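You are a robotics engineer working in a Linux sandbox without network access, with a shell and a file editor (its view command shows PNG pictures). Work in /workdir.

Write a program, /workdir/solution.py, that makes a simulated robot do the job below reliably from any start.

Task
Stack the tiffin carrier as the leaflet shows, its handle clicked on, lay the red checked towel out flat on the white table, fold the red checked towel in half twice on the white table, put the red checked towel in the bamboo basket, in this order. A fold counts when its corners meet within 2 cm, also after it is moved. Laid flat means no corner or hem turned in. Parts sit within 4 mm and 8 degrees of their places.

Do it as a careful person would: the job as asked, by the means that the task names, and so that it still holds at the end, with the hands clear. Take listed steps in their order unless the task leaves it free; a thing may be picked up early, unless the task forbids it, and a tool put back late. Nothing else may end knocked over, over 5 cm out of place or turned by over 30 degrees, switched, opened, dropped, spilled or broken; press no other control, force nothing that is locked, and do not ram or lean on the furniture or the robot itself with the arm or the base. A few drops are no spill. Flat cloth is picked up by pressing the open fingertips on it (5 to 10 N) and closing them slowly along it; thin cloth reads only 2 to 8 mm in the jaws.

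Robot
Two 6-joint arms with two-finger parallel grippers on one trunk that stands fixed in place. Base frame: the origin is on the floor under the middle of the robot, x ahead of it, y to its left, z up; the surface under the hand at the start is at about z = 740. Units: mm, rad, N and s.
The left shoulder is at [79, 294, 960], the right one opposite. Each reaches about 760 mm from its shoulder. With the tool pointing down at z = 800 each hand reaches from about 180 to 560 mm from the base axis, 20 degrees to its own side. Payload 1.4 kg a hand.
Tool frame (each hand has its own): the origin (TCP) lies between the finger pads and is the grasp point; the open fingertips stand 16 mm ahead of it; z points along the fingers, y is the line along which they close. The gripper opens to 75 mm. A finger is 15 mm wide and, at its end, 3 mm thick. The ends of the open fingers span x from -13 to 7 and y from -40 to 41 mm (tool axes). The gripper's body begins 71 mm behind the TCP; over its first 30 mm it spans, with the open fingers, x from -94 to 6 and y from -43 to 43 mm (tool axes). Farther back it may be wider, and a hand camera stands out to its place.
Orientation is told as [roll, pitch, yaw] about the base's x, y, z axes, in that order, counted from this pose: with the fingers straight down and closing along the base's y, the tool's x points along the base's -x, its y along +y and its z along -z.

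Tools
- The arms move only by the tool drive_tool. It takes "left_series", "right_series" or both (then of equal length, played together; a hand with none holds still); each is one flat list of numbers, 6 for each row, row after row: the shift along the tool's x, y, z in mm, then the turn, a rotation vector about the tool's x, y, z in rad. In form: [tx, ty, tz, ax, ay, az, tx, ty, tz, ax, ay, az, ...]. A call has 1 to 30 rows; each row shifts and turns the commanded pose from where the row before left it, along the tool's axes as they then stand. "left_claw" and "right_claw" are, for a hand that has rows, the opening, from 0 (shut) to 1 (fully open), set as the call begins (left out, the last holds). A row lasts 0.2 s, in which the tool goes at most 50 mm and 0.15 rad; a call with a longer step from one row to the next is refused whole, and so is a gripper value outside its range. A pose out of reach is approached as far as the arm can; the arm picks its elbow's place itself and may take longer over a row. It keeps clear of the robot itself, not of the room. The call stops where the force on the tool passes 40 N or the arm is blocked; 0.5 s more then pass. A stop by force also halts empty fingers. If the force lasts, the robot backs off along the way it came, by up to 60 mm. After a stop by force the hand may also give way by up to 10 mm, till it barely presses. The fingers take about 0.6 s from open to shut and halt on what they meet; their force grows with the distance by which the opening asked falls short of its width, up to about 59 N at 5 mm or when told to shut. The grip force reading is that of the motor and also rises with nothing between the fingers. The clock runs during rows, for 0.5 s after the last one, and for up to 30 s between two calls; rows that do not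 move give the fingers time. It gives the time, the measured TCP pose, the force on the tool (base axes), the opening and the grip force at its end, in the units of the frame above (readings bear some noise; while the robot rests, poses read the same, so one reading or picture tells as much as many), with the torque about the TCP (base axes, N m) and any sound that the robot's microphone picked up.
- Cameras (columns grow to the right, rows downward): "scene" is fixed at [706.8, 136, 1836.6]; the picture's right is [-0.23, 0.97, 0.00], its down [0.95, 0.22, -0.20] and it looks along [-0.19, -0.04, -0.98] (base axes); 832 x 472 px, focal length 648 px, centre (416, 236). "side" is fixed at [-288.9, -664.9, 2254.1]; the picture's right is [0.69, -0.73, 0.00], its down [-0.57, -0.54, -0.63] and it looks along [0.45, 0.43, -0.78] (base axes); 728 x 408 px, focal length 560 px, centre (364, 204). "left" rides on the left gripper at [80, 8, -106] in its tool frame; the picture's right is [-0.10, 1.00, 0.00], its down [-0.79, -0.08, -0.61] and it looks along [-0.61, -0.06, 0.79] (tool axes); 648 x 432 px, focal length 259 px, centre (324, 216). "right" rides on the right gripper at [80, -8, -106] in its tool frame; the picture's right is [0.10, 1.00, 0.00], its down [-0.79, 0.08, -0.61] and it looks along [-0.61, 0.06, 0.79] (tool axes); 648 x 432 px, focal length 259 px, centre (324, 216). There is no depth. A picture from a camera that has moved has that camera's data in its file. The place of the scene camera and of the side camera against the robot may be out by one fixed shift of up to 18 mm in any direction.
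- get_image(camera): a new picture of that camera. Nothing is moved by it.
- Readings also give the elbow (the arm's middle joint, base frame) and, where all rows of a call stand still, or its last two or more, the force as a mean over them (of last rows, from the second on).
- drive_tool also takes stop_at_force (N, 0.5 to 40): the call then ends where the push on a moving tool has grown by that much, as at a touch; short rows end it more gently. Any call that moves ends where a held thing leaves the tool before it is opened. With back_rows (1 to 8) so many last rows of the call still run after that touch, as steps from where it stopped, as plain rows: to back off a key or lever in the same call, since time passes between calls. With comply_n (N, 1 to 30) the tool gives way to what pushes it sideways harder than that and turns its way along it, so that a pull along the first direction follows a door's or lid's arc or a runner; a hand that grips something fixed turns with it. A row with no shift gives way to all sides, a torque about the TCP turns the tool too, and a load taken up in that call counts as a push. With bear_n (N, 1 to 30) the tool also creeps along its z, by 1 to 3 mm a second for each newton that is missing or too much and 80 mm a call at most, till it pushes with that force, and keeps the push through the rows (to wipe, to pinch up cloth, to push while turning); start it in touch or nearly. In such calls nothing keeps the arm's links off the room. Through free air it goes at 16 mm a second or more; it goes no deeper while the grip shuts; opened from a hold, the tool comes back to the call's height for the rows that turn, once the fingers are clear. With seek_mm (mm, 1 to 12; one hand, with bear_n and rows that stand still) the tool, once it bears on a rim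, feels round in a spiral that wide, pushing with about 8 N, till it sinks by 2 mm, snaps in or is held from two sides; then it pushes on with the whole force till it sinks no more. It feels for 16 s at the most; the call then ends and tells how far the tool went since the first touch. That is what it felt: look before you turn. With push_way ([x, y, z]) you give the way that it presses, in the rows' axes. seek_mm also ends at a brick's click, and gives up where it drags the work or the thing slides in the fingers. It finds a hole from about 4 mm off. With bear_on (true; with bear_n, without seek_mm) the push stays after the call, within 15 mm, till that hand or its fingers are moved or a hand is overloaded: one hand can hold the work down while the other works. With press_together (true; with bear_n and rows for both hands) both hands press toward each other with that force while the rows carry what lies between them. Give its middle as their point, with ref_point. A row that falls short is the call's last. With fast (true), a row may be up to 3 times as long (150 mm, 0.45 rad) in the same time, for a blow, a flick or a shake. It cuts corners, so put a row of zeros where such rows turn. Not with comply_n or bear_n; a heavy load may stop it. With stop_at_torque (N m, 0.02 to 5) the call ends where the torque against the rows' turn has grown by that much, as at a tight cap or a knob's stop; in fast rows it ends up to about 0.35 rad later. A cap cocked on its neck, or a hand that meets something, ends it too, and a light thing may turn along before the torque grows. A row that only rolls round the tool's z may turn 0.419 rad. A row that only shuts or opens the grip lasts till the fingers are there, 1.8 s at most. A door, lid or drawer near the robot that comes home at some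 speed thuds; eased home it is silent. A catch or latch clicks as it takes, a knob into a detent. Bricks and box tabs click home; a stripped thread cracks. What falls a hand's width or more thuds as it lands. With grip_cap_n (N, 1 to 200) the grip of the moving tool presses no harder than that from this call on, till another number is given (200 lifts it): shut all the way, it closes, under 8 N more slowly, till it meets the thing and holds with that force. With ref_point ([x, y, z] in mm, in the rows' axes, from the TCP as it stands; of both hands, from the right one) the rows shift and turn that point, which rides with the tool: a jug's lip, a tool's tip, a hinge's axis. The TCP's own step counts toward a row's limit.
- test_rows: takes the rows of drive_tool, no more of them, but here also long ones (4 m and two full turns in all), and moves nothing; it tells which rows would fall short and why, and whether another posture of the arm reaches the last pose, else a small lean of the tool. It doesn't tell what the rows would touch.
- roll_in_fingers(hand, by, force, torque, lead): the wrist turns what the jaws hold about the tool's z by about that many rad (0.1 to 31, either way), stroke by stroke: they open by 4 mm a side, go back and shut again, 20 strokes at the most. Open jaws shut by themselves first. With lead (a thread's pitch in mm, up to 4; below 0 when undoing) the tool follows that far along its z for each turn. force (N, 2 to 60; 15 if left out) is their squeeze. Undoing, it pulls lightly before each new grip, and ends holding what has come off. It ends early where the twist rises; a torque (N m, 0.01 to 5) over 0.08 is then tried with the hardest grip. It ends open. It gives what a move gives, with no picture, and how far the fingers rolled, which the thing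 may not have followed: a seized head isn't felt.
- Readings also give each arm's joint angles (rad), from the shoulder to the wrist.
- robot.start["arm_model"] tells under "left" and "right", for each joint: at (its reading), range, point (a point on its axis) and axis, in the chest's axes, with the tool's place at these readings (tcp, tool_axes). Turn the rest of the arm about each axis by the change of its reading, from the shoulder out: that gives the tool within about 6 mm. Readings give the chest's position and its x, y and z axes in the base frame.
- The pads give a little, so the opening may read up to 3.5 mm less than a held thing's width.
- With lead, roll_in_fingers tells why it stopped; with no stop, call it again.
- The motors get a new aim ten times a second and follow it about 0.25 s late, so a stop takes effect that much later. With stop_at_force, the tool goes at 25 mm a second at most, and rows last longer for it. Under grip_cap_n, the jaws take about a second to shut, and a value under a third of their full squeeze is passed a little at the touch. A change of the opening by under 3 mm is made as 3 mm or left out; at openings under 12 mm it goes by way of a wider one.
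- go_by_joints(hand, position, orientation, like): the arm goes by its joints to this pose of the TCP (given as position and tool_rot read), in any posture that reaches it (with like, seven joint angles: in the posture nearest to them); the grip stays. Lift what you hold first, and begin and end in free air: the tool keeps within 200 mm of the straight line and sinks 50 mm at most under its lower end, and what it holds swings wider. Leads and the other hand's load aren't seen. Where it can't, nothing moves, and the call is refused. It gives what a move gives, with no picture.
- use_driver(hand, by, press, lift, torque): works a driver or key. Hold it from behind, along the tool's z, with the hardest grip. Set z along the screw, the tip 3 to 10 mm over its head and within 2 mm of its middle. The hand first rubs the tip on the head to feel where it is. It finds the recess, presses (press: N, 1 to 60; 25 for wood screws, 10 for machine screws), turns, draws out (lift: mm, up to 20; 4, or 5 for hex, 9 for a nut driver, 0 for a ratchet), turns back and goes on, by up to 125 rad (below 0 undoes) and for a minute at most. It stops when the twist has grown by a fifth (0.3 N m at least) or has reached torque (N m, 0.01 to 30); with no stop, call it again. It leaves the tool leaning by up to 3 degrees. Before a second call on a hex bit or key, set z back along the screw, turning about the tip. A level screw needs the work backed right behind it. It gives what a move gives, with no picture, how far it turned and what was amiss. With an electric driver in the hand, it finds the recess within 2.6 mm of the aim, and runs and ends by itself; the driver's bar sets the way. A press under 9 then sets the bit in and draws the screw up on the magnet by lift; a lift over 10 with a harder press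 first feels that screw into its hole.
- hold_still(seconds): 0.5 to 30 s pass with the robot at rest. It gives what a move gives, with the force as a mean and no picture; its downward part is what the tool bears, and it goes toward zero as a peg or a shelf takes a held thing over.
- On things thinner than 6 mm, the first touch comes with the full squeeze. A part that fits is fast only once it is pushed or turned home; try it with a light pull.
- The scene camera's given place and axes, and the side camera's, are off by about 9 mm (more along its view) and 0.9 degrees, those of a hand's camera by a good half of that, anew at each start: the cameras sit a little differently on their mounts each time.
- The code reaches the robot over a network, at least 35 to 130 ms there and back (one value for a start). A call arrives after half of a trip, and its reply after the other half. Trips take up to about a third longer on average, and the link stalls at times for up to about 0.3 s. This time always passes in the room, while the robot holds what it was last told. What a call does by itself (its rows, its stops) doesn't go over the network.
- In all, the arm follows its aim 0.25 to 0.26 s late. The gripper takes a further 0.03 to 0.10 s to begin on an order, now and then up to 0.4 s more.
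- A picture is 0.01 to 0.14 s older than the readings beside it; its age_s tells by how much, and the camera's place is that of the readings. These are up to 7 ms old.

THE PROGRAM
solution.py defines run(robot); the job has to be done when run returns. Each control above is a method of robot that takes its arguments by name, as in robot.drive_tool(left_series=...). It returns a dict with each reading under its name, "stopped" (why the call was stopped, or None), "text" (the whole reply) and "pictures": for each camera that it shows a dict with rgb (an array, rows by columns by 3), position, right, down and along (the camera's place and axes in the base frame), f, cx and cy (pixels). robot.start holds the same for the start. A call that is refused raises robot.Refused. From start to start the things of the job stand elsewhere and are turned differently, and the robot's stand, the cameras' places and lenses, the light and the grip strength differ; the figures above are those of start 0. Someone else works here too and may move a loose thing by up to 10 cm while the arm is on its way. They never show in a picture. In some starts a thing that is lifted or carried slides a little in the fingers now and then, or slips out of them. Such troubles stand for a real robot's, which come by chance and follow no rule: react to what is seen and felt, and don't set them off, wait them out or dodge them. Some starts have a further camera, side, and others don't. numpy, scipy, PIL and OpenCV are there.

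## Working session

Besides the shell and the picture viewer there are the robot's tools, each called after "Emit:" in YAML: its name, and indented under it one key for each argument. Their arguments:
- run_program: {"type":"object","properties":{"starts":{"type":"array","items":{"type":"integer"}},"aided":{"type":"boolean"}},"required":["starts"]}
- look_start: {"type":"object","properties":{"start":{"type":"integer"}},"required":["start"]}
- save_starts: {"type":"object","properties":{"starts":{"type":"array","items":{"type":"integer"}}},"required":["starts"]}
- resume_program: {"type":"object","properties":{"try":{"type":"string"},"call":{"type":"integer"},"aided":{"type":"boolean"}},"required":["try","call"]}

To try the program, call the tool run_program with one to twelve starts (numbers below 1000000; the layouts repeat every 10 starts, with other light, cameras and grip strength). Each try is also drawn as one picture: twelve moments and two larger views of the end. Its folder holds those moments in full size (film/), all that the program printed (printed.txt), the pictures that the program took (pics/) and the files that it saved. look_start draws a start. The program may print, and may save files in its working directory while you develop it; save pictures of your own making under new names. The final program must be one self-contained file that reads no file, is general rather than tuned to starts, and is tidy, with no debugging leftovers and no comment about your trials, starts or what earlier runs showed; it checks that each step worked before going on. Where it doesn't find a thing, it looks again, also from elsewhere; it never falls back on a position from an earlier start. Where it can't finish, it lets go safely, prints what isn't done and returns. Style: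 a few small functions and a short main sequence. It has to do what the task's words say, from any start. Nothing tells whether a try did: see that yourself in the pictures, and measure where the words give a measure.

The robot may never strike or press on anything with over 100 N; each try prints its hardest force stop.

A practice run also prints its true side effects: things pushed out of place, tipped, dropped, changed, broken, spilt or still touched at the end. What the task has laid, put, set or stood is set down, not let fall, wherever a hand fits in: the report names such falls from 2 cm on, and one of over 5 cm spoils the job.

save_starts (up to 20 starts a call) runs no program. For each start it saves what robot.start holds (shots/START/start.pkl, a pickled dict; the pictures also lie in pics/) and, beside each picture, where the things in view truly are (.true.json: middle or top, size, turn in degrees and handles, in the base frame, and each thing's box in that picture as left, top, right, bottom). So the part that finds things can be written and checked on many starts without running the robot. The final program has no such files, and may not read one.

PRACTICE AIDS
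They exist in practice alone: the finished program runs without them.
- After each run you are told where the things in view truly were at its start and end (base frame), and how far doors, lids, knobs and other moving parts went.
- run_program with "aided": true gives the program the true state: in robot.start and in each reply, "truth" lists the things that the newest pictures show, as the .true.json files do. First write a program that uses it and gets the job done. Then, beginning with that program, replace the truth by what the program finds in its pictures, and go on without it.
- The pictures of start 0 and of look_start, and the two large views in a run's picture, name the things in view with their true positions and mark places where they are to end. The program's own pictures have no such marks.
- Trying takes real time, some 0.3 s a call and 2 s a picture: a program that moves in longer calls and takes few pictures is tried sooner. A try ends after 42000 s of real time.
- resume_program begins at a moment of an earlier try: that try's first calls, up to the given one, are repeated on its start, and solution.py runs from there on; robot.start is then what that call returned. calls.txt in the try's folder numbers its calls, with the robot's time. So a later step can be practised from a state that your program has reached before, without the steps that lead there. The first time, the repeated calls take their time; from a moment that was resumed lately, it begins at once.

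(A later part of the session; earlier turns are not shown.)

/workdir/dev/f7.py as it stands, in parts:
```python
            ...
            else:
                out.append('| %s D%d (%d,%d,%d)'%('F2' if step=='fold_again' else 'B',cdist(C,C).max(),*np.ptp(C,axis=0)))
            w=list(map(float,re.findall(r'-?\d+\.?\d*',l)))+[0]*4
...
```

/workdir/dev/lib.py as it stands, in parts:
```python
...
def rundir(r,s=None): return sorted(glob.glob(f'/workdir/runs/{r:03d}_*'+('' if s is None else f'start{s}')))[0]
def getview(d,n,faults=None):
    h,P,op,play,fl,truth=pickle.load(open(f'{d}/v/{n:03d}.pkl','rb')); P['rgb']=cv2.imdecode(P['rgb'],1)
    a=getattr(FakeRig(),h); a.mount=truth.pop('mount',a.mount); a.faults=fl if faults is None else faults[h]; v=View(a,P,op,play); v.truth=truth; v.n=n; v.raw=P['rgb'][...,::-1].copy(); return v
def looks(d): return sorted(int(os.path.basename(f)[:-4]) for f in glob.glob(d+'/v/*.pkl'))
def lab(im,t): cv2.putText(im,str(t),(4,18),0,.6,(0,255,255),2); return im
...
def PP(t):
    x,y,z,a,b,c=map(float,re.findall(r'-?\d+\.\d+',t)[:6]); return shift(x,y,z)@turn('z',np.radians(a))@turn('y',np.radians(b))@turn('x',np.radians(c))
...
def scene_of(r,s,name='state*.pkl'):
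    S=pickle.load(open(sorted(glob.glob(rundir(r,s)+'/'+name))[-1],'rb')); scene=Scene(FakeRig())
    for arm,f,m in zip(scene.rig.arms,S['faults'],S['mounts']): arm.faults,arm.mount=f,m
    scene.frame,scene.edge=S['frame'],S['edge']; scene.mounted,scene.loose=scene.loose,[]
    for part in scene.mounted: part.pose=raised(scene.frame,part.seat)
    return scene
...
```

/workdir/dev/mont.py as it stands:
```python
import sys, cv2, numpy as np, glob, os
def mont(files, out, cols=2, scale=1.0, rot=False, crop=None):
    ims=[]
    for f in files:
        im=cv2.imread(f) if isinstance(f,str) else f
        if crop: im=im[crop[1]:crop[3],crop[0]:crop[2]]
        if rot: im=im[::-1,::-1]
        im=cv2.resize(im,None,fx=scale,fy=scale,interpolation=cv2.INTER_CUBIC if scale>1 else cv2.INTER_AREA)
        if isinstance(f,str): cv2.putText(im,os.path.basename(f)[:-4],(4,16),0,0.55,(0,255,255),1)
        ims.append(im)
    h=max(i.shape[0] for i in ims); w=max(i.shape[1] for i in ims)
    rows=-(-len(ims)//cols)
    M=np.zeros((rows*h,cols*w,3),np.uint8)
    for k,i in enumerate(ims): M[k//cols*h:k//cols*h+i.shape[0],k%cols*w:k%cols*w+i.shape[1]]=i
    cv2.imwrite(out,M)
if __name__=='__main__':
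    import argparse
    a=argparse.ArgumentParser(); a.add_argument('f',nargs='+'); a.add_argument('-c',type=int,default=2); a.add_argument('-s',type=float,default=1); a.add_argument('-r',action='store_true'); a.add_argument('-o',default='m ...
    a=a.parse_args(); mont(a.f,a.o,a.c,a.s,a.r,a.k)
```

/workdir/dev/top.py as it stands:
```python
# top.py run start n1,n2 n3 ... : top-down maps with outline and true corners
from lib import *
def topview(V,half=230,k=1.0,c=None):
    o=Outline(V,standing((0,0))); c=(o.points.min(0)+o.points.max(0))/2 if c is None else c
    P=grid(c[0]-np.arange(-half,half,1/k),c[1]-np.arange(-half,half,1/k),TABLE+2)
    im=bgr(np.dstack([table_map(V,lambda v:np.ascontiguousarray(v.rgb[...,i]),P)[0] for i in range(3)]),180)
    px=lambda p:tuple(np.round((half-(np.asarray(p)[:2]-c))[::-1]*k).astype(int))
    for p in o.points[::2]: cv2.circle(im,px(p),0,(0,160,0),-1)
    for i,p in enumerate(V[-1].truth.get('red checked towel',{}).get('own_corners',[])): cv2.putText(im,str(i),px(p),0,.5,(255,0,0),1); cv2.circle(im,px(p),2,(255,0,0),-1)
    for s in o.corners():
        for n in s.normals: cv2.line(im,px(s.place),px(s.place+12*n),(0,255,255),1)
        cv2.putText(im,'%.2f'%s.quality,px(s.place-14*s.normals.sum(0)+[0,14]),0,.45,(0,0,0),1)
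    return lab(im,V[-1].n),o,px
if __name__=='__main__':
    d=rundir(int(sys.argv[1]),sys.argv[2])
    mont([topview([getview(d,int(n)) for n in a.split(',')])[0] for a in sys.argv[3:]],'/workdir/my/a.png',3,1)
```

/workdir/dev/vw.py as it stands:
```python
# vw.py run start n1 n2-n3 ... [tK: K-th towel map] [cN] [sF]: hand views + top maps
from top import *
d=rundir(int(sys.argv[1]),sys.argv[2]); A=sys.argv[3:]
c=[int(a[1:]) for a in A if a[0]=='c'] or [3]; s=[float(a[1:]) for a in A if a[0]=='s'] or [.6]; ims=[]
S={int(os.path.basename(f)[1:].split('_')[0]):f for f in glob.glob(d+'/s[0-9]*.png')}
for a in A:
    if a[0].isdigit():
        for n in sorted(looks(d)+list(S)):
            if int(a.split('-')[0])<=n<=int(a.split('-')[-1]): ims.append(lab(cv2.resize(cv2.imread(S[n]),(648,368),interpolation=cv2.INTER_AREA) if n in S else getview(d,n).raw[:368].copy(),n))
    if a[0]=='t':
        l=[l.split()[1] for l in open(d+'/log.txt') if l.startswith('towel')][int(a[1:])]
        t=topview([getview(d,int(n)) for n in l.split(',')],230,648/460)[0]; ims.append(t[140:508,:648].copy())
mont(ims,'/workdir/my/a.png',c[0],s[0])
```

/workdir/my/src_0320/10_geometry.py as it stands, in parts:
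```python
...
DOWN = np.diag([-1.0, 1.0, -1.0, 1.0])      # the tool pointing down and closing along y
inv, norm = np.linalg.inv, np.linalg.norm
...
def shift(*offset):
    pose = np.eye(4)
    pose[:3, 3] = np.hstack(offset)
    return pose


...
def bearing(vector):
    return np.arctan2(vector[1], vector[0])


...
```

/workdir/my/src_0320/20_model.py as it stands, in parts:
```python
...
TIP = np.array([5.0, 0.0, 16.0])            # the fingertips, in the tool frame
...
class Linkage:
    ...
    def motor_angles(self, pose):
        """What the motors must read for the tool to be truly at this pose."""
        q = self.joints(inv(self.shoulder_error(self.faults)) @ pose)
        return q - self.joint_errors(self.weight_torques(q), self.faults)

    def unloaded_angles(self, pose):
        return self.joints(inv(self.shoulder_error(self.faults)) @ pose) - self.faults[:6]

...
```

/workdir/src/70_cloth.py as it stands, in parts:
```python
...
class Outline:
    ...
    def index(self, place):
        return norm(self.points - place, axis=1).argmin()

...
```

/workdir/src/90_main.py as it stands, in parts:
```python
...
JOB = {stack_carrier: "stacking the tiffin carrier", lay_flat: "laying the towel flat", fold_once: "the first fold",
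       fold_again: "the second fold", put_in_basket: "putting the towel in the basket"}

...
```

```bash
cd /workdir/dev; grep -h -A3 '!!.*out of reach' ../runs/066_start*/log.txt | grep -E '!!|TROUBLE' | sed "s/hand out of reach, approached as far as the arm can//g; s/(1 is at the shoulder)//g" | cut -c1-130; grep TROUBLE ../runs/066_start93/log.txt | cut -c1-220; python3 - <<'E'
from lib import *
sc=scene_of(66,93)
for h,t in (('left','<500.4 54.3 1040.4 | y-49.0 p-25.5 r10.6>'),('right','<548.2 -87.4 959.5 | y70.0 p-20.3 r-14.5>'),('right','<568.5 -114.4 743.2 | y85.8 p-32.1 r0.0>')):
    a=getattr(sc.rig,h); P=PP(t)@DOWN@shift(-TIP); print(a.motor_angles(P),a.unloaded_angles(P),a.faults[:6])
E
```

```text
   !! 361 {'left ': 'row 3 (row 3: the arm would meet the other arm; short by 13.0 mm and 0.017 rad)', 'right ': 'row 3 (row 3: th
TROUBLE a hand has not got to its place (lay_flat spread carry)
   !! 806 {'left ': 'row 7 (row 7: the arm would meet the other arm; short by 12.0 mm and 0.087 rad)'}
TROUBLE the towel has slipped out (lay_flat spread carry)
   !! 338 {'right ': "row 1 (row 1: the arm can't take that pose from this posture; short by 0.0 mm and 0.087 rad)"}
   !! 1362 {'right ': "row 1 (row 1: the arm can't take that pose from this posture; short by 0.0 mm and 0.07 rad)"}
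   !! 1475 {'right ': "row 1 (row 1: the arm can't take that pose from this posture; short by 0.0 mm and 0.052 rad)"}
   !! 660 {'left ': 'row 5 (row 5: the arm would meet the other arm; short by 6.0 mm and 0.0 rad)'}
TROUBLE a hand has not got to its place (lay_flat spread carry)
   !! 662 {'left ': 'row 1 (row 1: the arm would meet the other arm; short by 19.0 mm and 0.0 rad)'}
   !! 663 {'left ': 'row 1 (row 1: the arm would meet the other arm; short by 21.0 mm and 0.0 rad)'}
   !! 815 {'right ': 'row 4 (row 4: the arm would meet the other arm; short by 16.0 mm and 0.035 rad)'}
   !! 1592 {'left ': 'row 16 (row 16: joint 4 at its end ; short by 24.0 mm and 0.052 rad)'}
TROUBLE a hand has not got to its place (lay_flat unfold spread carry)
   !! 1889 {'right ': 'row 12 (row 12: joint 4 at its end ; short by 10.0 mm and 0.052 rad)'}
TROUBLE a hand has not got to its place (lay_flat unfold trail carry)
   !! 290 {'left ': 'row 9 (row 9: the arm would meet the other arm; short by 12.0 mm and 0.035 rad)', 'right ': 'row 9 (row 9: th
TROUBLE a hand has not got to its place (lay_flat unfold spread lay_over_edge carry)
   !! 293 {'left ': 'row 1 (row 1: the arm would meet the other arm; short by 19.0 mm and 0.0 rad)'}
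   !! 478 {'right ': 'row 3 (row 3: the arm would meet the other arm; short by 14.0 mm and 0.017 rad)'}
   !! 570 {'left ': "row 27 (row 27: the arm would meet the robot's body; short by 13.0 mm and 0.0 rad)", 'right ': "row 27 (row 2
   !! 682 {'left ': "row 28 (row 28: the arm would meet the robot's body; short by 10.0 mm and 0.0 rad)", 'right ': "row 28 (row 2
   !! 1040 {'left ': "row 28 (row 28: the arm would meet the robot's body; short by 11.0 mm and 0.0 rad)", 'right ': "row 28 (row 
   !! 1540 {'left ': "row 28 (row 28: the arm would meet the robot's body; short by 11.0 mm and 0.0 rad)", 'right ': "row 28 (row 
   !! 1846 {'left ': "row 1 (row 1: the arm can't take that pose from this posture; short by 0.0 mm and 0.07 rad)"}
   !! 2079 {'left ': "row 27 (row 27: the arm would meet the robot's body; short by 11.0 mm and 0.0 rad)", 'right ': "row 27 (row 
TROUBLE the towel is not where it was (fold_once <genexpr> look_closer)
TROUBLE stopped in row 11 (right hand): the held thing left the tool; the commanded pose is now the measured one (lay_flat spread lay_over_edge carry drive play)
TROUBLE the towel is not where it was (fold_once <genexpr> look_closer)
TROUBLE a hand has not got to its place (lay_flat unfold spread carry)
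TROUBLE the towel is not where it was (lay_flat take_hem pinch look_closer)
TROUBLE a hand has not got to its place (lay_flat unfold trail carry)
[-0.55  0.83  0.34  1.52  0.04 -0.24] [-0.55  0.84  0.35  1.52  0.04 -0.24] [-0.    0.    0.01 -0.04 -0.   -0.02]
[0.43 1.   0.38 1.46 0.12 0.75] [0.43 1.01 0.38 1.46 0.12 0.75] [ 0.01 -0.   -0.   -0.12 -0.06 -0.02]
[0.24 1.26 0.73 1.08 0.59 1.22] [0.24 1.27 0.73 1.08 0.59 1.22] [ 0.01 -0.   -0.   -0.12 -0.06 -0.02]
```

```bash
cd /workdir/dev; grep -E '^(towel|close|box|TROUBLE|STEP|hem|gather)' ../runs/066_start93/log.txt | grep -B9 'not where it was' | cut -c1-170
```

```text
close 814 ([690.7,-207.7] 0.72) ([695.0,153.3] 0.65)
close 842 ([709.1,-233.6] 0.72) ([719.5,125.4] 0.42)
STEP fold_once
close 844 ([376.9,98.5] 0.88) ([379.4,-231.5] 0.82)
close 846 ([710.2,-233.5] 0.72) ([722.4,125.7] 0.32)
hem [379.4,-231.5] [710.2,-233.5] 330.81 332.60
close 848 ([723.5,122.9] 0.00)
gather right <543.1 -210.6 759.0 | y89.7 p0.0 r0.0> 46.00 2.20 865
close 867 ([381.9,82.1] 0.71) ([409.2,-245.1] 0.40) ([460.5,-244.3] 0.00)
TROUBLE the towel is not where it was (fold_once <genexpr> look_closer)
--
close 1438 ([695.8,150.7] 0.76) ([703.2,-212.9] 0.75)
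close 1468 ([724.3,119.9] 0.78) ([715.7,-240.5] 0.72)
STEP fold_once
close 1470 ([396.9,-247.7] 0.79) ([383.5,91.5] 0.65)
close 1472 ([727.0,123.0] 0.81) ([718.7,-240.5] 0.74)
hem [396.9,-247.7] [718.7,-240.5] 321.89 334.22
close 1474 ([728.4,117.9] 0.83)
gather right <556.0 -223.4 759.3 | y91.3 p-4.6 r0.0> 46.00 2.20 1491
close 1493 ([390.2,67.9] 0.51) ([417.5,-237.4] 0.00)
TROUBLE the towel is not where it was (fold_once <genexpr> look_closer)
--
close 1713 ([528.7,-85.2] 0.13) ([408.4,-76.9] 0.05) ([459.6,-52.5] 0.04) ([403.3,-242.7] 0.03) ([530.0,-391.0] 0.00) ([492.0,-432.8] 0.00)
gather left <453.8 -88.6 759.8 | y-12.4 p-18.3 r0.0> 46.00 4.40 1725
towel 1736 ([506.0,-82.3] 0.65) ([655.8,-186.2] 0.05) ([725.5,-81.1] 0.00)
close 1738 ([494.9,-78.3] 0.77) ([652.7,-188.1] 0.03) ([715.5,-137.9] 0.00) ([690.0,194.9] 0.00)
gather right <530.5 -89.8 759.7 | y48.5 p-13.8 r0.0> 46.00 2.40 1754
towel 1767,1769 ([416.6,-79.5] 0.81) ([686.5,-188.5] 0.65) ([704.5,160.3] 0.16) ([650.1,166.3] 0.13)
close 1771 ([413.8,-79.0] 0.81) ([692.3,-187.5] 0.70)
gather right <453.6 -75.8 759.0 | y46.5 p0.0 r0.0> 46.00 2.20 1780
close 1782 ([649.2,132.1] 0.12) ([673.4,-239.7] 0.00)
TROUBLE the towel is not where it was (lay_flat take_hem pinch look_closer)
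```

```bash
cd /workdir/dev; sed -n '/^close 848/,/^TROUBLE/p' ../runs/066_start93/log.txt | cut -c1-150 | head -60; python3 vw.py 66 93 846-869 c3 s0.6
```

```text
close 848 ([723.5,122.9] 0.00)
   . 849 r t1212 n12 <543.4 -219.5 788.0 | y88.6 p-0.1 r0.5> F [6.7,2.0,-1.0] op 45.80
   . 850 r t1213 n2 <545.8 -214.5 761.5 | y89.8 p-0.1 r-1.0> F [0.0,0.0,0.8] op 45.80
   . 851 r t1214 n1 <542.2 -215.1 754.2 | y89.9 p0.1 r0.1> F [0.2,0.8,-0.6] op 45.80
   . 852 r t1215 n3 <543.6 -215.0 747.0 | y89.9 p0.0 r-0.0> F [-1.3,-0.5,3.7] op 45.50
   . 853 r t1216 n1 <543.6 -215.6 746.7 | y89.5 p0.0 r-0.1> F [-7.1,-3.0,3.3] op 45.50
   . 854 r t1217 n1 <544.6 -216.0 746.6 | y89.7 p0.2 r-0.3> F [1.1,0.5,4.4] op 45.50
   . 855 r t1218 n1 <544.5 -216.0 746.2 | y89.6 p0.2 r-0.3> F [0.6,0.5,5.4] op 45.50
   . 856 r t1218 n1 <544.2 -215.8 746.1 | y89.6 p0.1 r-0.3> F [-2.2,0.2,4.1] op 45.50
   . 857 r t1219 n1 <544.3 -215.9 746.3 | y89.6 p0.1 r-0.3> F [0.0,0.5,5.5] op 45.50
   . 858 r t1220 n1 <544.0 -216.1 745.7 | y89.6 p0.0 r-0.3> F [-6.6,-0.3,6.1] op 45.50
   . 859 r t1221 n1 <544.2 -214.7 746.3 | y89.7 p-0.0 r-0.5> F [6.1,2.7,6.2] op 45.50
   . 860 r t1222 n1 <544.1 -215.4 746.2 | y89.6 p0.1 r-0.2> F [-2.9,-0.3,7.2] op 45.50
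   . 861 r t1223 n4 <543.6 -215.3 745.0 | y89.6 p0.1 r0.0> F [-3.7,-0.6,15.2] op 45.30
   look 862 right
   . 863 r t1225 n1 <550.5 -215.0 745.2 | y90.1 p0.2 r-1.2> F [-1.5,1.5,12.3] op 2.20
      TRUE red checked towel ([[363,82,741],[388,-249,742],[679,-249,741],[695,87,749]],0.95,757)
   . 864 r t1227 n4 <550.3 -214.8 746.1 | y90.1 p0.3 r-1.4> F [-4.6,-0.7,4.2] op 2.20
      TRUE red checked towel ([[363,82,741],[388,-249,742],[679,-249,741],[695,87,750]],0.95,757)
   look 865 right
gather right <543.1 -210.6 759.0 | y89.7 p0.0 r0.0> 46.00 2.20 865
   . 866 l t1229 n9 <388.3 80.7 844.6 | y-32.3 p11.2 r-0.0> F [-5.7,3.8,-0.4] op 0.00
      TRUE red checked towel ([[363,82,741],[388,-249,742],[679,-249,741],[695,87,749]],0.95,757)
   look 867 left
close 867 ([381.9,82.1] 0.71) ([409.2,-245.1] 0.40) ([460.5,-244.3] 0.00)
TROUBLE the towel is not where it was (fold_once <genexpr> look_closer)
```

View /workdir/my/a.png

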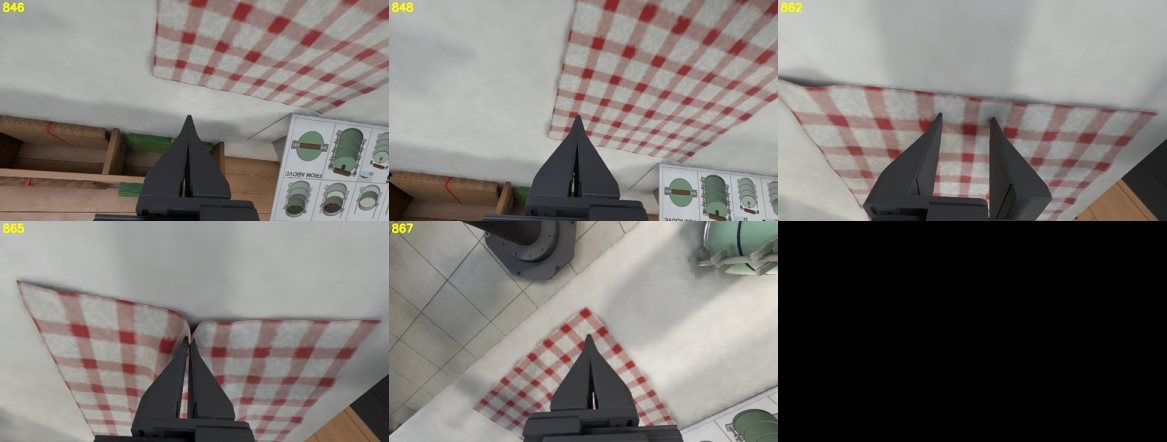

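```bash
cd /workdir/dev; for s in 88 89 90 91 92 93 94 95 96 97; do grep '   cal' ../runs/066_start$s/log.txt | tail -2 | sed "s/^   cal/$s/" | cut -c1-120; done; grep -n "def fingertip_pixels" -A95 ../src/30_view.py | cut -d- -f2- | cut -c1-170
```

```text
88 left [0.2,0.3,-0.2,4.5,-1.1,-2.6] [-2.9,0.9,20.3] [11.3,0.7,-4.7] 1.3s 2221223111010000110100001
88 right [0.0,-0.0,0.1,-0.9,-0.0,-0.6] [1.9,3.1,2.9] [-11.3,-0.7,-3.9] 1.3s 211010000000000
89 left [0.1,0.1,0.2,-2.0,0.1,1.9] [1.7,3.7,-5.5] [-2.4,0.9,-2.2] 4.2s 3122213
89 right [-0.2,-0.1,0.1,-0.8,0.7,-3.2] [4.1,1.4,3.2] [2.4,-0.9,-4.2] 4.2s 21322
90 left [-0.5,0.1,0.3,-2.0,1.3,0.7] [-1.6,1.4,6.8] [-4.0,-2.4,-2.0] 3.1s 3121223
90 right [0.4,-0.1,0.2,0.5,-2.4,-0.9] [-1.4,3.9,-1.8] [4.0,2.4,-3.9] 3.1s 31322
91 left [0.6,0.1,-0.2,-1.7,-2.9,0.2] [-1.1,5.1,2.8] [-4.8,2.3,-3.8] 4.4s 3221223
91 right [-0.7,0.1,0.1,1.4,1.6,-2.4] [2.7,-3.0,1.3] [4.8,-2.3,-3.8] 4.4s 21202
92 left [-0.3,0.3,0.1,-1.2,0.7,2.8] [1.2,1.7,3.0] [-7.3,1.1,-0.9] 4.3s 3132113
92 right [0.1,0.0,0.0,2.0,0.0,-1.8] [-1.7,1.9,-3.2] [7.3,-1.1,-6.9] 4.3s 31323
93 left [-0.2,0.2,0.5,-2.0,-0.2,-1.0] [-4.7,0.3,-4.9] [13.1,-0.9,-0.2] 2.2s 3121223
93 right [0.4,-0.0,-0.1,-7.2,-3.5,-1.3] [3.3,-1.1,1.8] [-13.1,0.9,-1.2] 2.2s 21212
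94 left [0.2,-0.0,0.3,-0.5,-1.2,-0.0] [-1.4,1.5,6.0] [-7.7,-0.1,-3.2] 3.7s 3120233
94 right [-0.4,0.1,0.3,3.1,1.7,2.8] [-2.2,-0.9,2.8] [7.7,0.1,-8.3] 3.7s 31222
95 left [0.0,0.2,0.2,2.5,-0.9,2.8] [2.4,-0.9,-2.2] [-2.6,1.1,-3.2] 15.2s 2222213
95 right [-0.1,0.8,-0.1,4.8,0.2,3.4] [5.2,-1.6,-6.8] [2.6,-1.1,-3.0] 15.2s 30202
96 left [-0.3,0.3,0.2,2.2,3.5,-0.4] [-1.2,-0.5,6.8] [-2.7,-2.8,-2.2] 4.1s 3120332
96 right [0.2,0.3,0.1,1.6,1.8,4.3] [-3.0,-0.7,-3.9] [2.7,2.8,-1.5] 4.1s 21111
97 left [-0.1,-0.2,0.5,-0.8,-2.4,4.5] [6.1,3.9,6.4] [-3.1,2.6,-4.3] 3.0s 3121133
97 right [0.0,0.2,0.2,1.8,-0.5,1.2] [-0.8,5.3,-5.4] [3.1,-2.6,-4.8] 3.0s 21212
101:def fingertip_pixels(views):
    """Where the open fingertips stand in the picture: the peaks of what is dark in every view."""
    view = views[0]
    shade = np.percentile([v.rgb.mean(2) for v in views], 70, axis=0)
    found = []
    for side in (-1, 1):
        tip = np.array([5.2, side * (view.opening / 2 + 2), 16])
        column, row = view.pixels(apply(view.tool, tip)).astype(int) - 30
        patch = shade[row:row + 90, column:column + 61]
        dark = patch < (np.percentile(patch, 8) + np.median(patch[:30])) / 2
        _, labels, stats, _ = cv2.connectedComponentsWithStats(dark.astype(np.uint8))
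        rows, columns = np.nonzero(labels == 1 + stats[1:, cv2.CC_STAT_AREA].argmax())
        if rows.min() > 0:
            found.append((tip, np.array([column + columns[rows < rows.min() + 3].mean(), row + rows.min() - 0.5])))
    return found


# ---------------------------------------------------------------- tier rims, and calibration by them

RIM_RADIUS, RIM_BEAD, RIM_HEIGHT = 53.0, 1.15, 49.5
TIERS = ("rice tier", "rendang tier", "green bean tier")


def rim_edge(view, rim, radii, count):
    """For each spoke and radius, how much a dark blue bead seems to end there."""
    spokes = circle(count)[:, None]
    inner, outer = (rim[..., None, None, :3, 3] + ((radii + d)[:, None] * spokes) @ rim[..., None, :3, :3].swapaxes(-1, -2)
                    for d in (-2.0, 2.0))
    colour = view.sample(view.rgb, inner)
    blue = (colour[..., 2] - colour[..., :2].max(-1)) / (colour.mean(-1) + 0.1)
    rise = view.sample(view.shade, outer) - view.sample(view.shade, inner)
    return np.clip(rise / 0.5, 0, 1) * np.clip(0.4 + 6 * blue, 0, 1) * view.sees(inner) * view.sees(outer)


def trace_rim(view, rim, slack=6.0):
    """Pixels on the outer edge of a rim that lies near the given pose."""
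    radii, spokes = np.arange(40, 70, 0.25), circle(90)
    edge = cv2.GaussianBlur(rim_edge(view, rim, radii, 90).astype(np.float32), (9, 1), 0)
    x, y = spokes[:, :2].T
    waves = np.c_[np.ones(90), x, y, x * x - y * y, 2 * x * y]
    fit = np.full(90, RIM_RADIUS + RIM_BEAD)
    for width in (slack, 3.0, 2.0):
        best = (edge * np.exp(-0.5 * ((radii - fit[:, None]) / width) ** 2)).argmax(1)
        good = edge[np.arange(90), best] > 0.25
        if good.sum() < 20:
            return np.zeros((0, 2))
        fit = waves @ least_squares(lambda w: np.r_[(waves @ w - radii[best])[good], w[3:] / 2],
                                    [fit.mean(), 0, 0, 0, 0], loss="cauchy").x
    light = np.exp(view.sample(view.shade, apply(rim, spokes[:, None] * radii[:, None])))
    slope = np.maximum(np.gradient(light, axis=1), 0) ** 2 * (abs(radii - fit[:, None]) < 2.5) + 1e-12
    exact = slope @ radii / slope.sum(1)
    good &= abs(radii[best] - fit) < 1.5
    return view.pixels(apply(rim, spokes * exact[:, None]))[good]


def rim_misfit(view, pixels, centre, normal=UP):
    """By how many pixels the sight lines miss grazing the bead of a rim."""
    rays = unit(view.rays(pixels))
    distance = (centre - view.eye) @ normal / (rays @ normal)
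    spokes = unit(view.eye + distance[:, None] * rays - centre)
    outward = unit(np.cross(rays, np.cross(normal, spokes)))
    return (((view.eye - centre - RIM_RADIUS * spokes) * outward).sum(1) - RIM_BEAD) * view.focal / distance


def rim_centre(view, pixels, z):
    """The centre of the level rim through these pixels."""
    points = view.on_level(pixels, z)
    centre = np.r_[np.linalg.lstsq(np.c_[2 * points[:, :2], np.ones(len(points))], (points[:, :2] ** 2).sum(1), rcond=None)[0][:2], z]
    misfit = rim_misfit(view, pixels, centre)
    change = np.array([rim_misfit(view, pixels, centre + d) - misfit for d in np.eye(3)[:2]]).T
    return centre - np.r_[np.linalg.lstsq(change, misfit, rcond=None)[0], 0]


def filling(view, centre):
    """Which tier has its rim here, by the colour of the food; None if it is no tier."""
    points = centre + (circle(24)[:, None] * np.arange(6, 34, 3)[:, None]).reshape(-1, 3) - 10 * UP
    colours = view.sample(view.rgb, points)[view.sees(points)]
    if len(colours) < 60:
        return None
    red, green, blue = np.median(colours, 0)
    if red > 1.25 * green and red < 0.85:
        return "rendang tier"
    if green > 1.6 * blue and green > 1.05 * red:
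        return "green bean tier"
    if green > 0.55 and max(red, green, blue) < 1.12 * min(red, green, blue):
        return "rice tier"
    return None


def find_tiers(view):
    """The tiers that stand on the table in this view, each with the pixels of its rim."""
    points = grid(np.arange(200, 760, 2.0), np.arange(-320, 560, 2.0), TABLE + RIM_HEIGHT)
    colour, shade = view.sample(view.rgb, points), view.sample(view.shade, points)
    seen = cv2.erode(view.sees(points).astype(np.uint8), disk(5))
    blue = (colour[..., 2] - colour[..., :2].max(-1)) / (colour.mean(-1) + 0.1)
    bead = np.clip((cv2.dilate(shade, disk(5)) - shade) / 0.5, 0, 1) * np.clip(8 * blue, 0, 1) * seen
```

```bash
cd /workdir/dev; sed -n '/^def calibrate/,$p' ../src/30_view.py; cat > t71.py <<'E'
# how the true towel corners are seen (my frame minus truth) in 'close' looks, per arm and place
from lib import *
for s in sys.argv[2:]:
    d=rundir(int(sys.argv[1]),s); E={}; V=None
    for l in open(d+'/log.txt'):
        if 'TRUE red' in l: C=np.array(eval(l[l.index('(')+1:l.index(']]')+2]))
        if l.startswith('   . '): tip=PP(l[l.index('<'):])[:2,3]; h=l.split()[2]
        if l.startswith('close'):
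            for x,y,q in re.findall(r'\[(-?[\d.]+),(-?[\d.]+)\] ([\d.]+)',l):
                p=np.array([float(x),float(y)]); k=norm(C[:,:2]-p,axis=1).argmin()
                if float(q)>.6 and norm(p-tip)<110 and C[k,2]<745: E.setdefault(h+('F' if p[0]>600 else 'N')+('R' if p[1]<-100 else 'L'),[]).append(p-C[k,:2])
    print(s,*['%s %d,%d'%(k,*np.median(E[k],0)) for k in sorted(E)],sep=' | ')
E
python3 t71.py 66 88 89 90 91 92 93 94 95 96 97
```

```text
def calibrate(arms, sightings, fingertips):
    """Fit the arms' faults so that each rim has its true size and one place in all pictures.

    A sighting is a view with, for each rim in it, a name, its height and its pixels.
    """
    def misfits(values):
        faults = dict(zip(arms, FAULTS + FAULT_SPREAD * values.reshape(len(arms), -1)))
        result, centres = [values], {}
        for view, rims in sightings:
            view.place(faults.get(view.arm, view.arm.faults))
            for name, height, pixels in rims:
                centre = rim_centre(view, pixels, height)
                result.append(softened(rim_misfit(view, pixels, centre)[:, None], 0.6) * 0.7)
                centres.setdefault(name, []).append(centre[:2])
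        for places in centres.values():
            gaps = np.array([a - b for a, b in itertools.combinations(places, 2)]).reshape(-1, 2)
            result.append(softened(gaps, tolerance) * 2 / np.sqrt(len(places)))
        for view, tips in fingertips:
            view.place(faults.get(view.arm, view.arm.faults))
            result += [softened(np.array([view.pixels(apply(view.tool, tip)) - pixel]), 3.0) for tip, pixel in tips]
        return np.concatenate(result)

    values = np.concatenate([(arm.faults - FAULTS) / FAULT_SPREAD for arm in arms])
    for tolerance in (2.0,) if values.any() else (20.0, 2.0):
        values = least_squares(misfits, values, ftol=1e-3, max_nfev=12).x
    for arm, scaled in zip(arms, values.reshape(len(arms), -1)):
        arm.faults = FAULTS + FAULT_SPREAD * scaled
    misfits(values)


def softened(vectors, scale):
    """Residuals shortened so that outliers count for little."""
    size = norm(vectors, axis=1, keepdims=True) / scale + 1e-6
    return (vectors * np.sqrt(np.log1p(size ** 2)) / size).ravel()


88 | lFL 3,-6 | lNL -3,-1 | rFR -9,1 | rNL -4,1 | rNR -7,1
89 | lFL 4,1 | lNL 8,0 | rFR 4,2 | rNL 7,0 | rNR 6,3
90 | lFL 7,-3 | lNL 4,-2 | rFR 0,2 | rNL 167,25 | rNR 2,2
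91 | lNL 3,-4 | rFR -2,-2 | rNR 0,0
92 | lFL -3,-2 | lNL 0,0 | rFR -5,2 | rNL 0,0 | rNR 0,4
93 | lFL 21,-2 | lNL 19,0 | rFR 14,3 | rNL 12,3 | rNR 15,2
94 | lFL -6,-4 | lNL -5,-2 | rFR 3,3 | rNR -3,2
95 | lFL -15,-4 | lNL -13,-5 | rFR -3,-7 | rNL -5,-6 | rNR -16,0
96 | lNL -8,3 | rNL 83,6 | rNR -5,7
97 | lFL 0,-9 | lNL -1,-8 | rFR -7,-7 | rNL -1,-4 | rNR -3,-2
```

```bash
cd /workdir/dev; for s in 89 90 91 96; do awk '/^STEP/{on=($2=="fetch_back")} on && /^gather|^TROUBLE/' ../runs/066_start$s/log.txt | cut -c1-90 | sed "s/^/$s /"; done; awk '/^STEP/{on=($2=="fetch_back")} on' ../runs/066_start91/log.txt | grep -v look | sed -n 8,34p | cut -c1-150
```

```text
89 gather left <518.6 470.7 768.0 | y90.0 p0.0 r-0.0> 46.00 2.10 1728
90 gather left <576.6 487.0 767.5 | y90.0 p0.0 r-13.8> 46.00 0.00 1865
90 TROUBLE the towel has slipped out (fetch_back carry)
90 gather left <574.2 489.3 767.5 | y90.0 p0.0 r-13.8> 46.00 0.00 1886
90 TROUBLE the towel has slipped out (fetch_back carry)
91 gather left <539.1 533.1 767.7 | y90.0 p0.0 r-10.3> 46.00 0.00 703
91 TROUBLE the towel has slipped out (fetch_back carry)
91 gather left <538.7 534.5 767.7 | y90.0 p0.0 r-10.3> 46.00 0.00 724
91 TROUBLE the towel has slipped out (fetch_back carry)
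91 gather left <538.0 536.4 767.5 | y90.0 p0.0 r-13.8> 46.00 0.00 744
91 TROUBLE the towel has slipped out (fetch_back carry)
91 gather left <537.1 537.9 767.7 | y90.0 p0.0 r-10.3> 46.00 0.00 762
91 TROUBLE the towel has slipped out (fetch_back carry)
91 gather left <536.5 541.5 767.5 | y90.0 p0.0 r-13.8> 46.00 0.00 781
91 TROUBLE the towel has slipped out (fetch_back carry)
96 gather left <420.9 577.8 768.0 | y90.0 p0.0 r-0.0> 46.00 0.00 1289
96 TROUBLE the towel has slipped out (fetch_back carry)
96 gather left <409.8 577.9 768.0 | y90.0 p0.0 r-0.0> 46.00 2.70 1309
towel 687,689,691 ([584.7,609.0] 0.87) ([418.1,624.3] 0.85) ([396.7,460.6] 0.83) ([567.6,443.4] 0.83)
   . 692 l t919 n10 <538.7 522.3 804.1 | y89.1 p-0.2 r-9.8> F [-4.6,-3.5,-0.2] op 45.80
   . 693 l t921 n3 <544.2 526.1 759.4 | y89.9 p-0.0 r-10.3> F [-7.1,-3.9,1.2] op 45.80
   . 694 l t922 n1 <542.3 529.2 760.3 | y90.3 p0.0 r-10.3> F [7.4,4.7,-1.3] op 45.80
   . 695 l t923 n2 <542.2 528.9 754.8 | y90.3 p0.0 r-10.4> F [1.4,0.7,0.1] op 45.80
   . 696 l t924 n1 <542.0 528.9 754.2 | y89.9 p-0.1 r-10.5> F [-3.9,-2.3,0.0] op 45.80
   . 697 l t924 n1 <542.5 529.2 754.3 | y89.9 p-0.1 r-10.6> F [0.5,0.3,0.3] op 45.80
   . 698 l t925 n1 <542.8 528.7 753.1 | y89.9 p-0.1 r-10.5> F [6.1,4.3,-1.0] op 45.80
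      TRUE red checked towel ([[396,464,746],[395,468,748],[397,469,752],[402,466,745]],0.26,761)
   . 699 l t927 n4 <540.6 529.4 749.6 | y90.2 p-0.1 r-9.9> F [-4.1,-4.0,8.0] op 45.40
      TRUE red checked towel ([[395,464,746],[395,468,748],[397,469,752],[401,466,745]],0.26,761)
   . 701 l t928 n1 <533.1 527.8 746.2 | y90.3 p0.7 r-8.6> F [3.7,1.8,7.2] op 0.00
      TRUE red checked towel ([[410,464,746],[409,468,748],[411,468,752],[416,465,745]],0.26,761)
   . 702 l t930 n4 <535.9 527.8 748.5 | y90.1 p0.8 r-9.4> F [2.6,2.9,0.3] op 0.00
      TRUE red checked towel ([[412,464,746],[411,468,748],[413,469,752],[418,466,745]],0.27,761)
gather left <539.1 533.1 767.7 | y90.0 p0.0 r-10.3> 46.00 0.00 703
   . 704 l t934 n19 <543.0 525.8 1116.7 | y-11.9 p-45.4 r28.8> F [5.0,1.9,2.9] op 0.00
      TRUE red checked towel ([[411,464,746],[411,468,748],[413,469,752],[418,466,745]],0.27,761)
TROUBLE the towel has slipped out (fetch_back carry)
   . 705 l t935 n1 <543.3 525.4 1116.5 | y-12.3 p-45.3 r28.9> F [0.1,0.2,-0.2] op 19.80
   . 706 l t937 n6 <543.3 525.4 1116.5 | y-12.3 p-45.3 r28.9> F [-0.1,-0.5,1.3] op 19.80
   . 707 l t939 n8 <279.6 397.8 984.0 | y24.0 p-3.7 r0.2> F [2.6,0.4,2.2] op 19.80
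STEP fetch_back
   . 708 l t940 n3 <359.3 483.7 1004.7 | y32.7 p-13.8 r-0.1> F [-3.9,-1.6,-2.8] op 0.00
basket 0.61 <492.0 536.0 740.0 | y-6.0 p0.0 r0.0>
   . 710 l t942 n3 <443.2 508.0 936.3 | y29.6 p-11.4 r-0.0> F [0.9,1.4,-0.2] op 0.00
   . 712 l t943 n2 <509.6 525.0 925.6 | y27.3 p-20.0 r0.0> F [-7.1,-1.4,-2.9] op 0.00
```

```bash
cd /workdir/dev; cat > f8.py <<'E'
# f8.py run start...: fold-2 grips and outcomes
from lib import *
for s in sys.argv[2:]:
    d=rundir(int(sys.argv[1]),s); step=''
    for l in open(d+'/log.txt'):
        if 'TRUE red' in l: C=np.array(eval(l[l.index('(')+1:l.index(']]')+2]))
        if l.startswith('STEP'):
            step=l.split()[1]; out=[]
            if step=='fold_again': C0=C.copy(); o=sorted(range(4),key=lambda k:(C[k,1]>C[:,1].mean(),C[k,2]))
        if step!='fold_again': continue
        w=l.split()
        if l.startswith(('gather','walk')): out.append(w[0][0]+w[-2][:-1]); n=w[-1]; pull=abs(C-C0)[o,1]
        if l.startswith('gather'): out.append('#'+n+' (%d %d %d %d)'%tuple(pull))
        if l.startswith('FOLD'): print(s,*out,'#'+n,'(%d %d %d %d)'%tuple(pull),'D%d'%cdist(C,C).max(),*['%d,%d,%d'%tuple(C[k]-C[o[3]]) for k in (o[2],o[0],o[1])])
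E
python3 f8.py 66 88 89 90 91 92 94 95 96 97;  python3 f8.py 64 75 79 80 81 87
```

```text
88 g4.3 #697 (3 2 2 3) w3.4 w3.7 w3.4 #718 (18 14 19 22) D12 -1,0,-4 6,2,-6 10,3,-7
88 g3.1 #1128 (4 3 3 3) w3.4 w3.4 w3.4 #1145 (21 20 21 23) D32 -3,4,-1 0,17,-7 13,29,-7
88 g2.8 #1682 (1 0 4 4) w1.6 w1.9 w1.9 w1.9 w1.6 w1.9 #1717 (2 13 1 1) D184 53,177,5 85,20,2 23,36,8
88 g2.8 #2107 (1 2 3 8) w3.4 w3.4 w3.1 #2123 (23 22 19 23) D22 -4,-3,-14 0,-3,-15 17,-8,-12
89 w2.2 g2.7 #1208 (1 2 7 7) w3.0 w3.4 w3.4 #1225 (19 19 18 19) D23 -2,4,-1 1,-1,-2 18,-7,-5
89 g3.2 #1648 (2 1 4 3) w3.4 w3.5 w3.5 #1663 (16 15 16 15) D10 4,-2,1 2,4,-2 9,4,-4
89 g3.8 #2043 (3 3 4 5) w3.4 w3.5 w3.5 #2059 (23 22 19 22) D11 -3,1,-1 -1,1,-3 6,1,-8
90 g3.6 #748 (0 1 1 2) w3.2 w2.8 w3.2 w3.2 #771 (22 23 37 26) D26 19,-8,11 10,-9,0 23,-13,0
90 g2.8 #1201 (1 1 2 3) w4.8 w3.6 w3.2 #1217 (18 28 22 24) D96 -3,11,-7 34,-26,-6 77,57,-7
90 g3.2 #1781 (3 12 2 3) w3.2 w3.2 w3.2 #1798 (14 22 23 21) D22 -11,-3,-13 -12,2,-19 0,4,-22
91 w2.2 g2.9 #617 (4 4 8 9) w3.5 w3.2 w3.5 #632 (11 11 20 24) D11 -5,2,-4 -3,-2,-5 6,-1,-6
92 g2.6 #1569 (0 0 2 1) w3.5 w3.5 w3.5 #1585 (18 17 28 29) D12 -5,5,-9 -4,0,-10 1,5,-11
94 g4.6 #541 (4 4 0 1) w3.7 w3.9 w3.9 #559 (18 18 17 19) D10 -5,-3,-4 -2,-2,-5 4,1,-6
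95 w2.3 g2.3 #618 (5 5 5 5) w3.4 w3.4 w3.4 #634 (25 25 23 24) D12 -7,3,-2 -7,4,-4 4,7,-5
96 g5.3 #843 (2 2 1 3) w3.4 w3.4 w3.4 #859 (18 18 18 21) D20 -1,1,-3 -10,18,-4 0,16,-4
96 g2.7 #1208 (1 1 2 2) w3.4 w3.8 w3.4 #1224 (18 16 17 19) D21 -4,5,-1 -5,1,-9 12,-6,-9
96 g4.6 #1712 (6 7 4 6) w3.8 w3.4 w3.4 #1730 (20 22 20 23) D97 -4,3,-1 13,-7,0 93,3,-1
96 g4.6 #2253 (1 2 0 0) w3.4 w3.4 w3.4 #2272 (21 21 23 25) D65 -5,6,-3 5,-1,-6 59,17,-6
97 g4.4 #548 (2 2 1 0) w3.4 w3.4 w3.7 #564 (24 26 18 15) D21 -4,4,-2 1,2,-2 15,-5,-4
75 g2.9 #625 (4 6 5 6) w2.7 w2.9 w1.9 #640 (3 18 10 13) D43 0,8,-1 -29,20,-25 3,6,-8
79 w2.5 g4.4 #575 (2 2 6 8) w3.4 w3.6 w3.4 #591 (24 19 15 18) D14 -4,3,-1 -4,0,-3 9,-4,-3
80 g2.5 #567 (0 1 3 2) w3.4 w3.4 w3.4 #583 (23 26 17 13) D11 -4,-8,-1 -5,-5,-7 5,-7,-7
81 g7.6 #559 (1 1 4 8) w3.4 w3.1 w3.1 #575 (24 25 19 29) D23 -19,2,-13 -16,12,-13 -2,1,-13
87 g2.7 #619 (1 3 2 2) w3.2 w3.5 w3.5 #636 (14 16 14 15) D23 -6,2,-7 -3,-7,-9 13,-12,-9
```

```bash
cd /workdir/dev; cat > f9.py <<'E'
# f9.py run start first: tip and corners (LO LI RI RO) relative to the tip in base axes from call `first` to the next FOLD
from lib import *
d=rundir(int(sys.argv[1]),sys.argv[2]); n=0; out=''
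for l in open(d+'/log.txt'):
    if l.startswith('   . '):
        n=int(l.split()[1]); P=PP(l[l.index('<'):])
    if 'TRUE red' in l:
        C=np.array(eval(l[l.index('(')+1:l.index(']]')+2]))
        if n>=int(sys.argv[3]) and out!=n: out=n; print(n,'<%d %d %d y%d>'%(*P[:3,3],np.degrees(bearing(P[:2,0]))),*['%d,%d,%d'%tuple(C[k]-P[:3,3]) for k in o],'top',l.split(',')[-1][:3])
    if l.startswith('STEP fold_again'): o=sorted(range(4),key=lambda k:(C[k,1]>C[:,1].mean(),C[k,2])); o=[o[3],o[2],o[0],o[1]]
    if n>=int(sys.argv[3]) and l.startswith('FOLD'): break
E
for a in "96 1730" "96 2272" "90 1217" "88 1145" "94 559"; do echo == $a; python3 f9.py 66 $a | head -5; done; python3 - <<'E'
from top import *
ims=[]
for s,n in ((96,1730),(96,2272),(90,1217),(88,1145),(94,559),(89,1663)):
    d=rundir(66,s); N=[k for k in looks(d) if k>=n][:2]
    ims+=[lab(getview(d,k).raw[:300,124:524].copy(),'%d %d'%(s,k)) for k in N]
mont(ims,'/workdir/my/a.png',4,.85)
E
```

```text
== 96 1730
1731 <328 -40 928 y0> -57,10,-148 -51,-5,-155 -67,-12,-151 -47,-55,-124 top 955
1733 <186 79 928 y88> 8,-60,-149 8,-52,-157 21,-70,-152 73,-49,-116 top 955
1734 <357 86 755 y90> -115,-97,-13 -119,-94,-14 -102,-104,-13 -22,-94,-14 top 783
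1735 <359 88 755 y91> -118,-100,-13 -122,-97,-14 -105,-107,-13 -25,-96,-14 top 782
1736 <360 88 862 y91> -119,-100,-120 -123,-97,-121 -106,-107,-120 -26,-97,-121 top 779
== 96 2272
2273 <326 -39 928 y0> -58,-12,-142 -54,-9,-149 -63,-29,-147 -49,-52,-137 top 954
2275 <188 77 930 y89> 20,-57,-142 21,-54,-151 44,-58,-149 62,-39,-138 top 957
2276 <358 88 756 y90> -119,-97,-9 -123,-90,-12 -113,-97,-15 -60,-80,-15 top 783
2277 <358 88 756 y91> -120,-97,-9 -124,-91,-12 -114,-98,-15 -60,-80,-15 top 785
2278 <359 87 858 y91> -120,-96,-111 -125,-90,-114 -115,-97,-117 -61,-79,-117 top 781
== 90 1217
1218 <435 -82 931 y-1> -50,15,-154 -39,4,-160 -46,-45,-140 -41,-63,-115 top 962
1220 <265 26 926 y88> -24,-48,-153 -12,-37,-160 41,-32,-144 56,-16,-121 top 956
1221 <467 37 764 y91> -138,-56,-16 -140,-45,-23 -103,-82,-23 -60,1,-23 top 797
1222 <467 37 765 y91> -138,-56,-16 -140,-45,-24 -103,-83,-23 -60,1,-24 top 795
1223 <469 36 856 y92> -139,-55,-108 -142,-44,-115 -105,-81,-114 -62,1,-115 top 782
== 88 1145
1146 <424 -37 932 y-2> -51,10,-139 -48,-6,-150 -36,-33,-149 -22,-47,-138 top 962
1148 <258 36 927 y88> -2,-60,-139 15,-53,-149 54,-32,-147 64,-1,-136 top 957
1149 <459 44 756 y91> -123,-73,-8 -126,-69,-9 -122,-57,-15 -109,-45,-15 top 785
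1150 <459 44 756 y91> -123,-74,-8 -126,-69,-9 -122,-57,-15 -109,-45,-15 top 786
1151 <463 43 857 y92> -126,-73,-109 -129,-69,-110 -126,-56,-116 -113,-44,-116 top 783
== 94 559
560 <379 -40 932 y0> -63,0,-138 -54,-22,-145 -53,-34,-143 -47,-38,-140 top 959
562 <205 71 927 y89> 10,-69,-137 32,-55,-145 45,-53,-144 49,-44,-141 top 955
563 <409 83 758 y91> -122,-77,-11 -125,-79,-15 -122,-78,-16 -116,-75,-17 top 785
564 <409 82 753 y91> -122,-76,-6 -125,-78,-10 -122,-77,-11 -116,-74,-12 top 782
565 <413 81 853 y91> -124,-74,-106 -129,-77,-110 -126,-76,-111 -120,-73,-112 top 756
```

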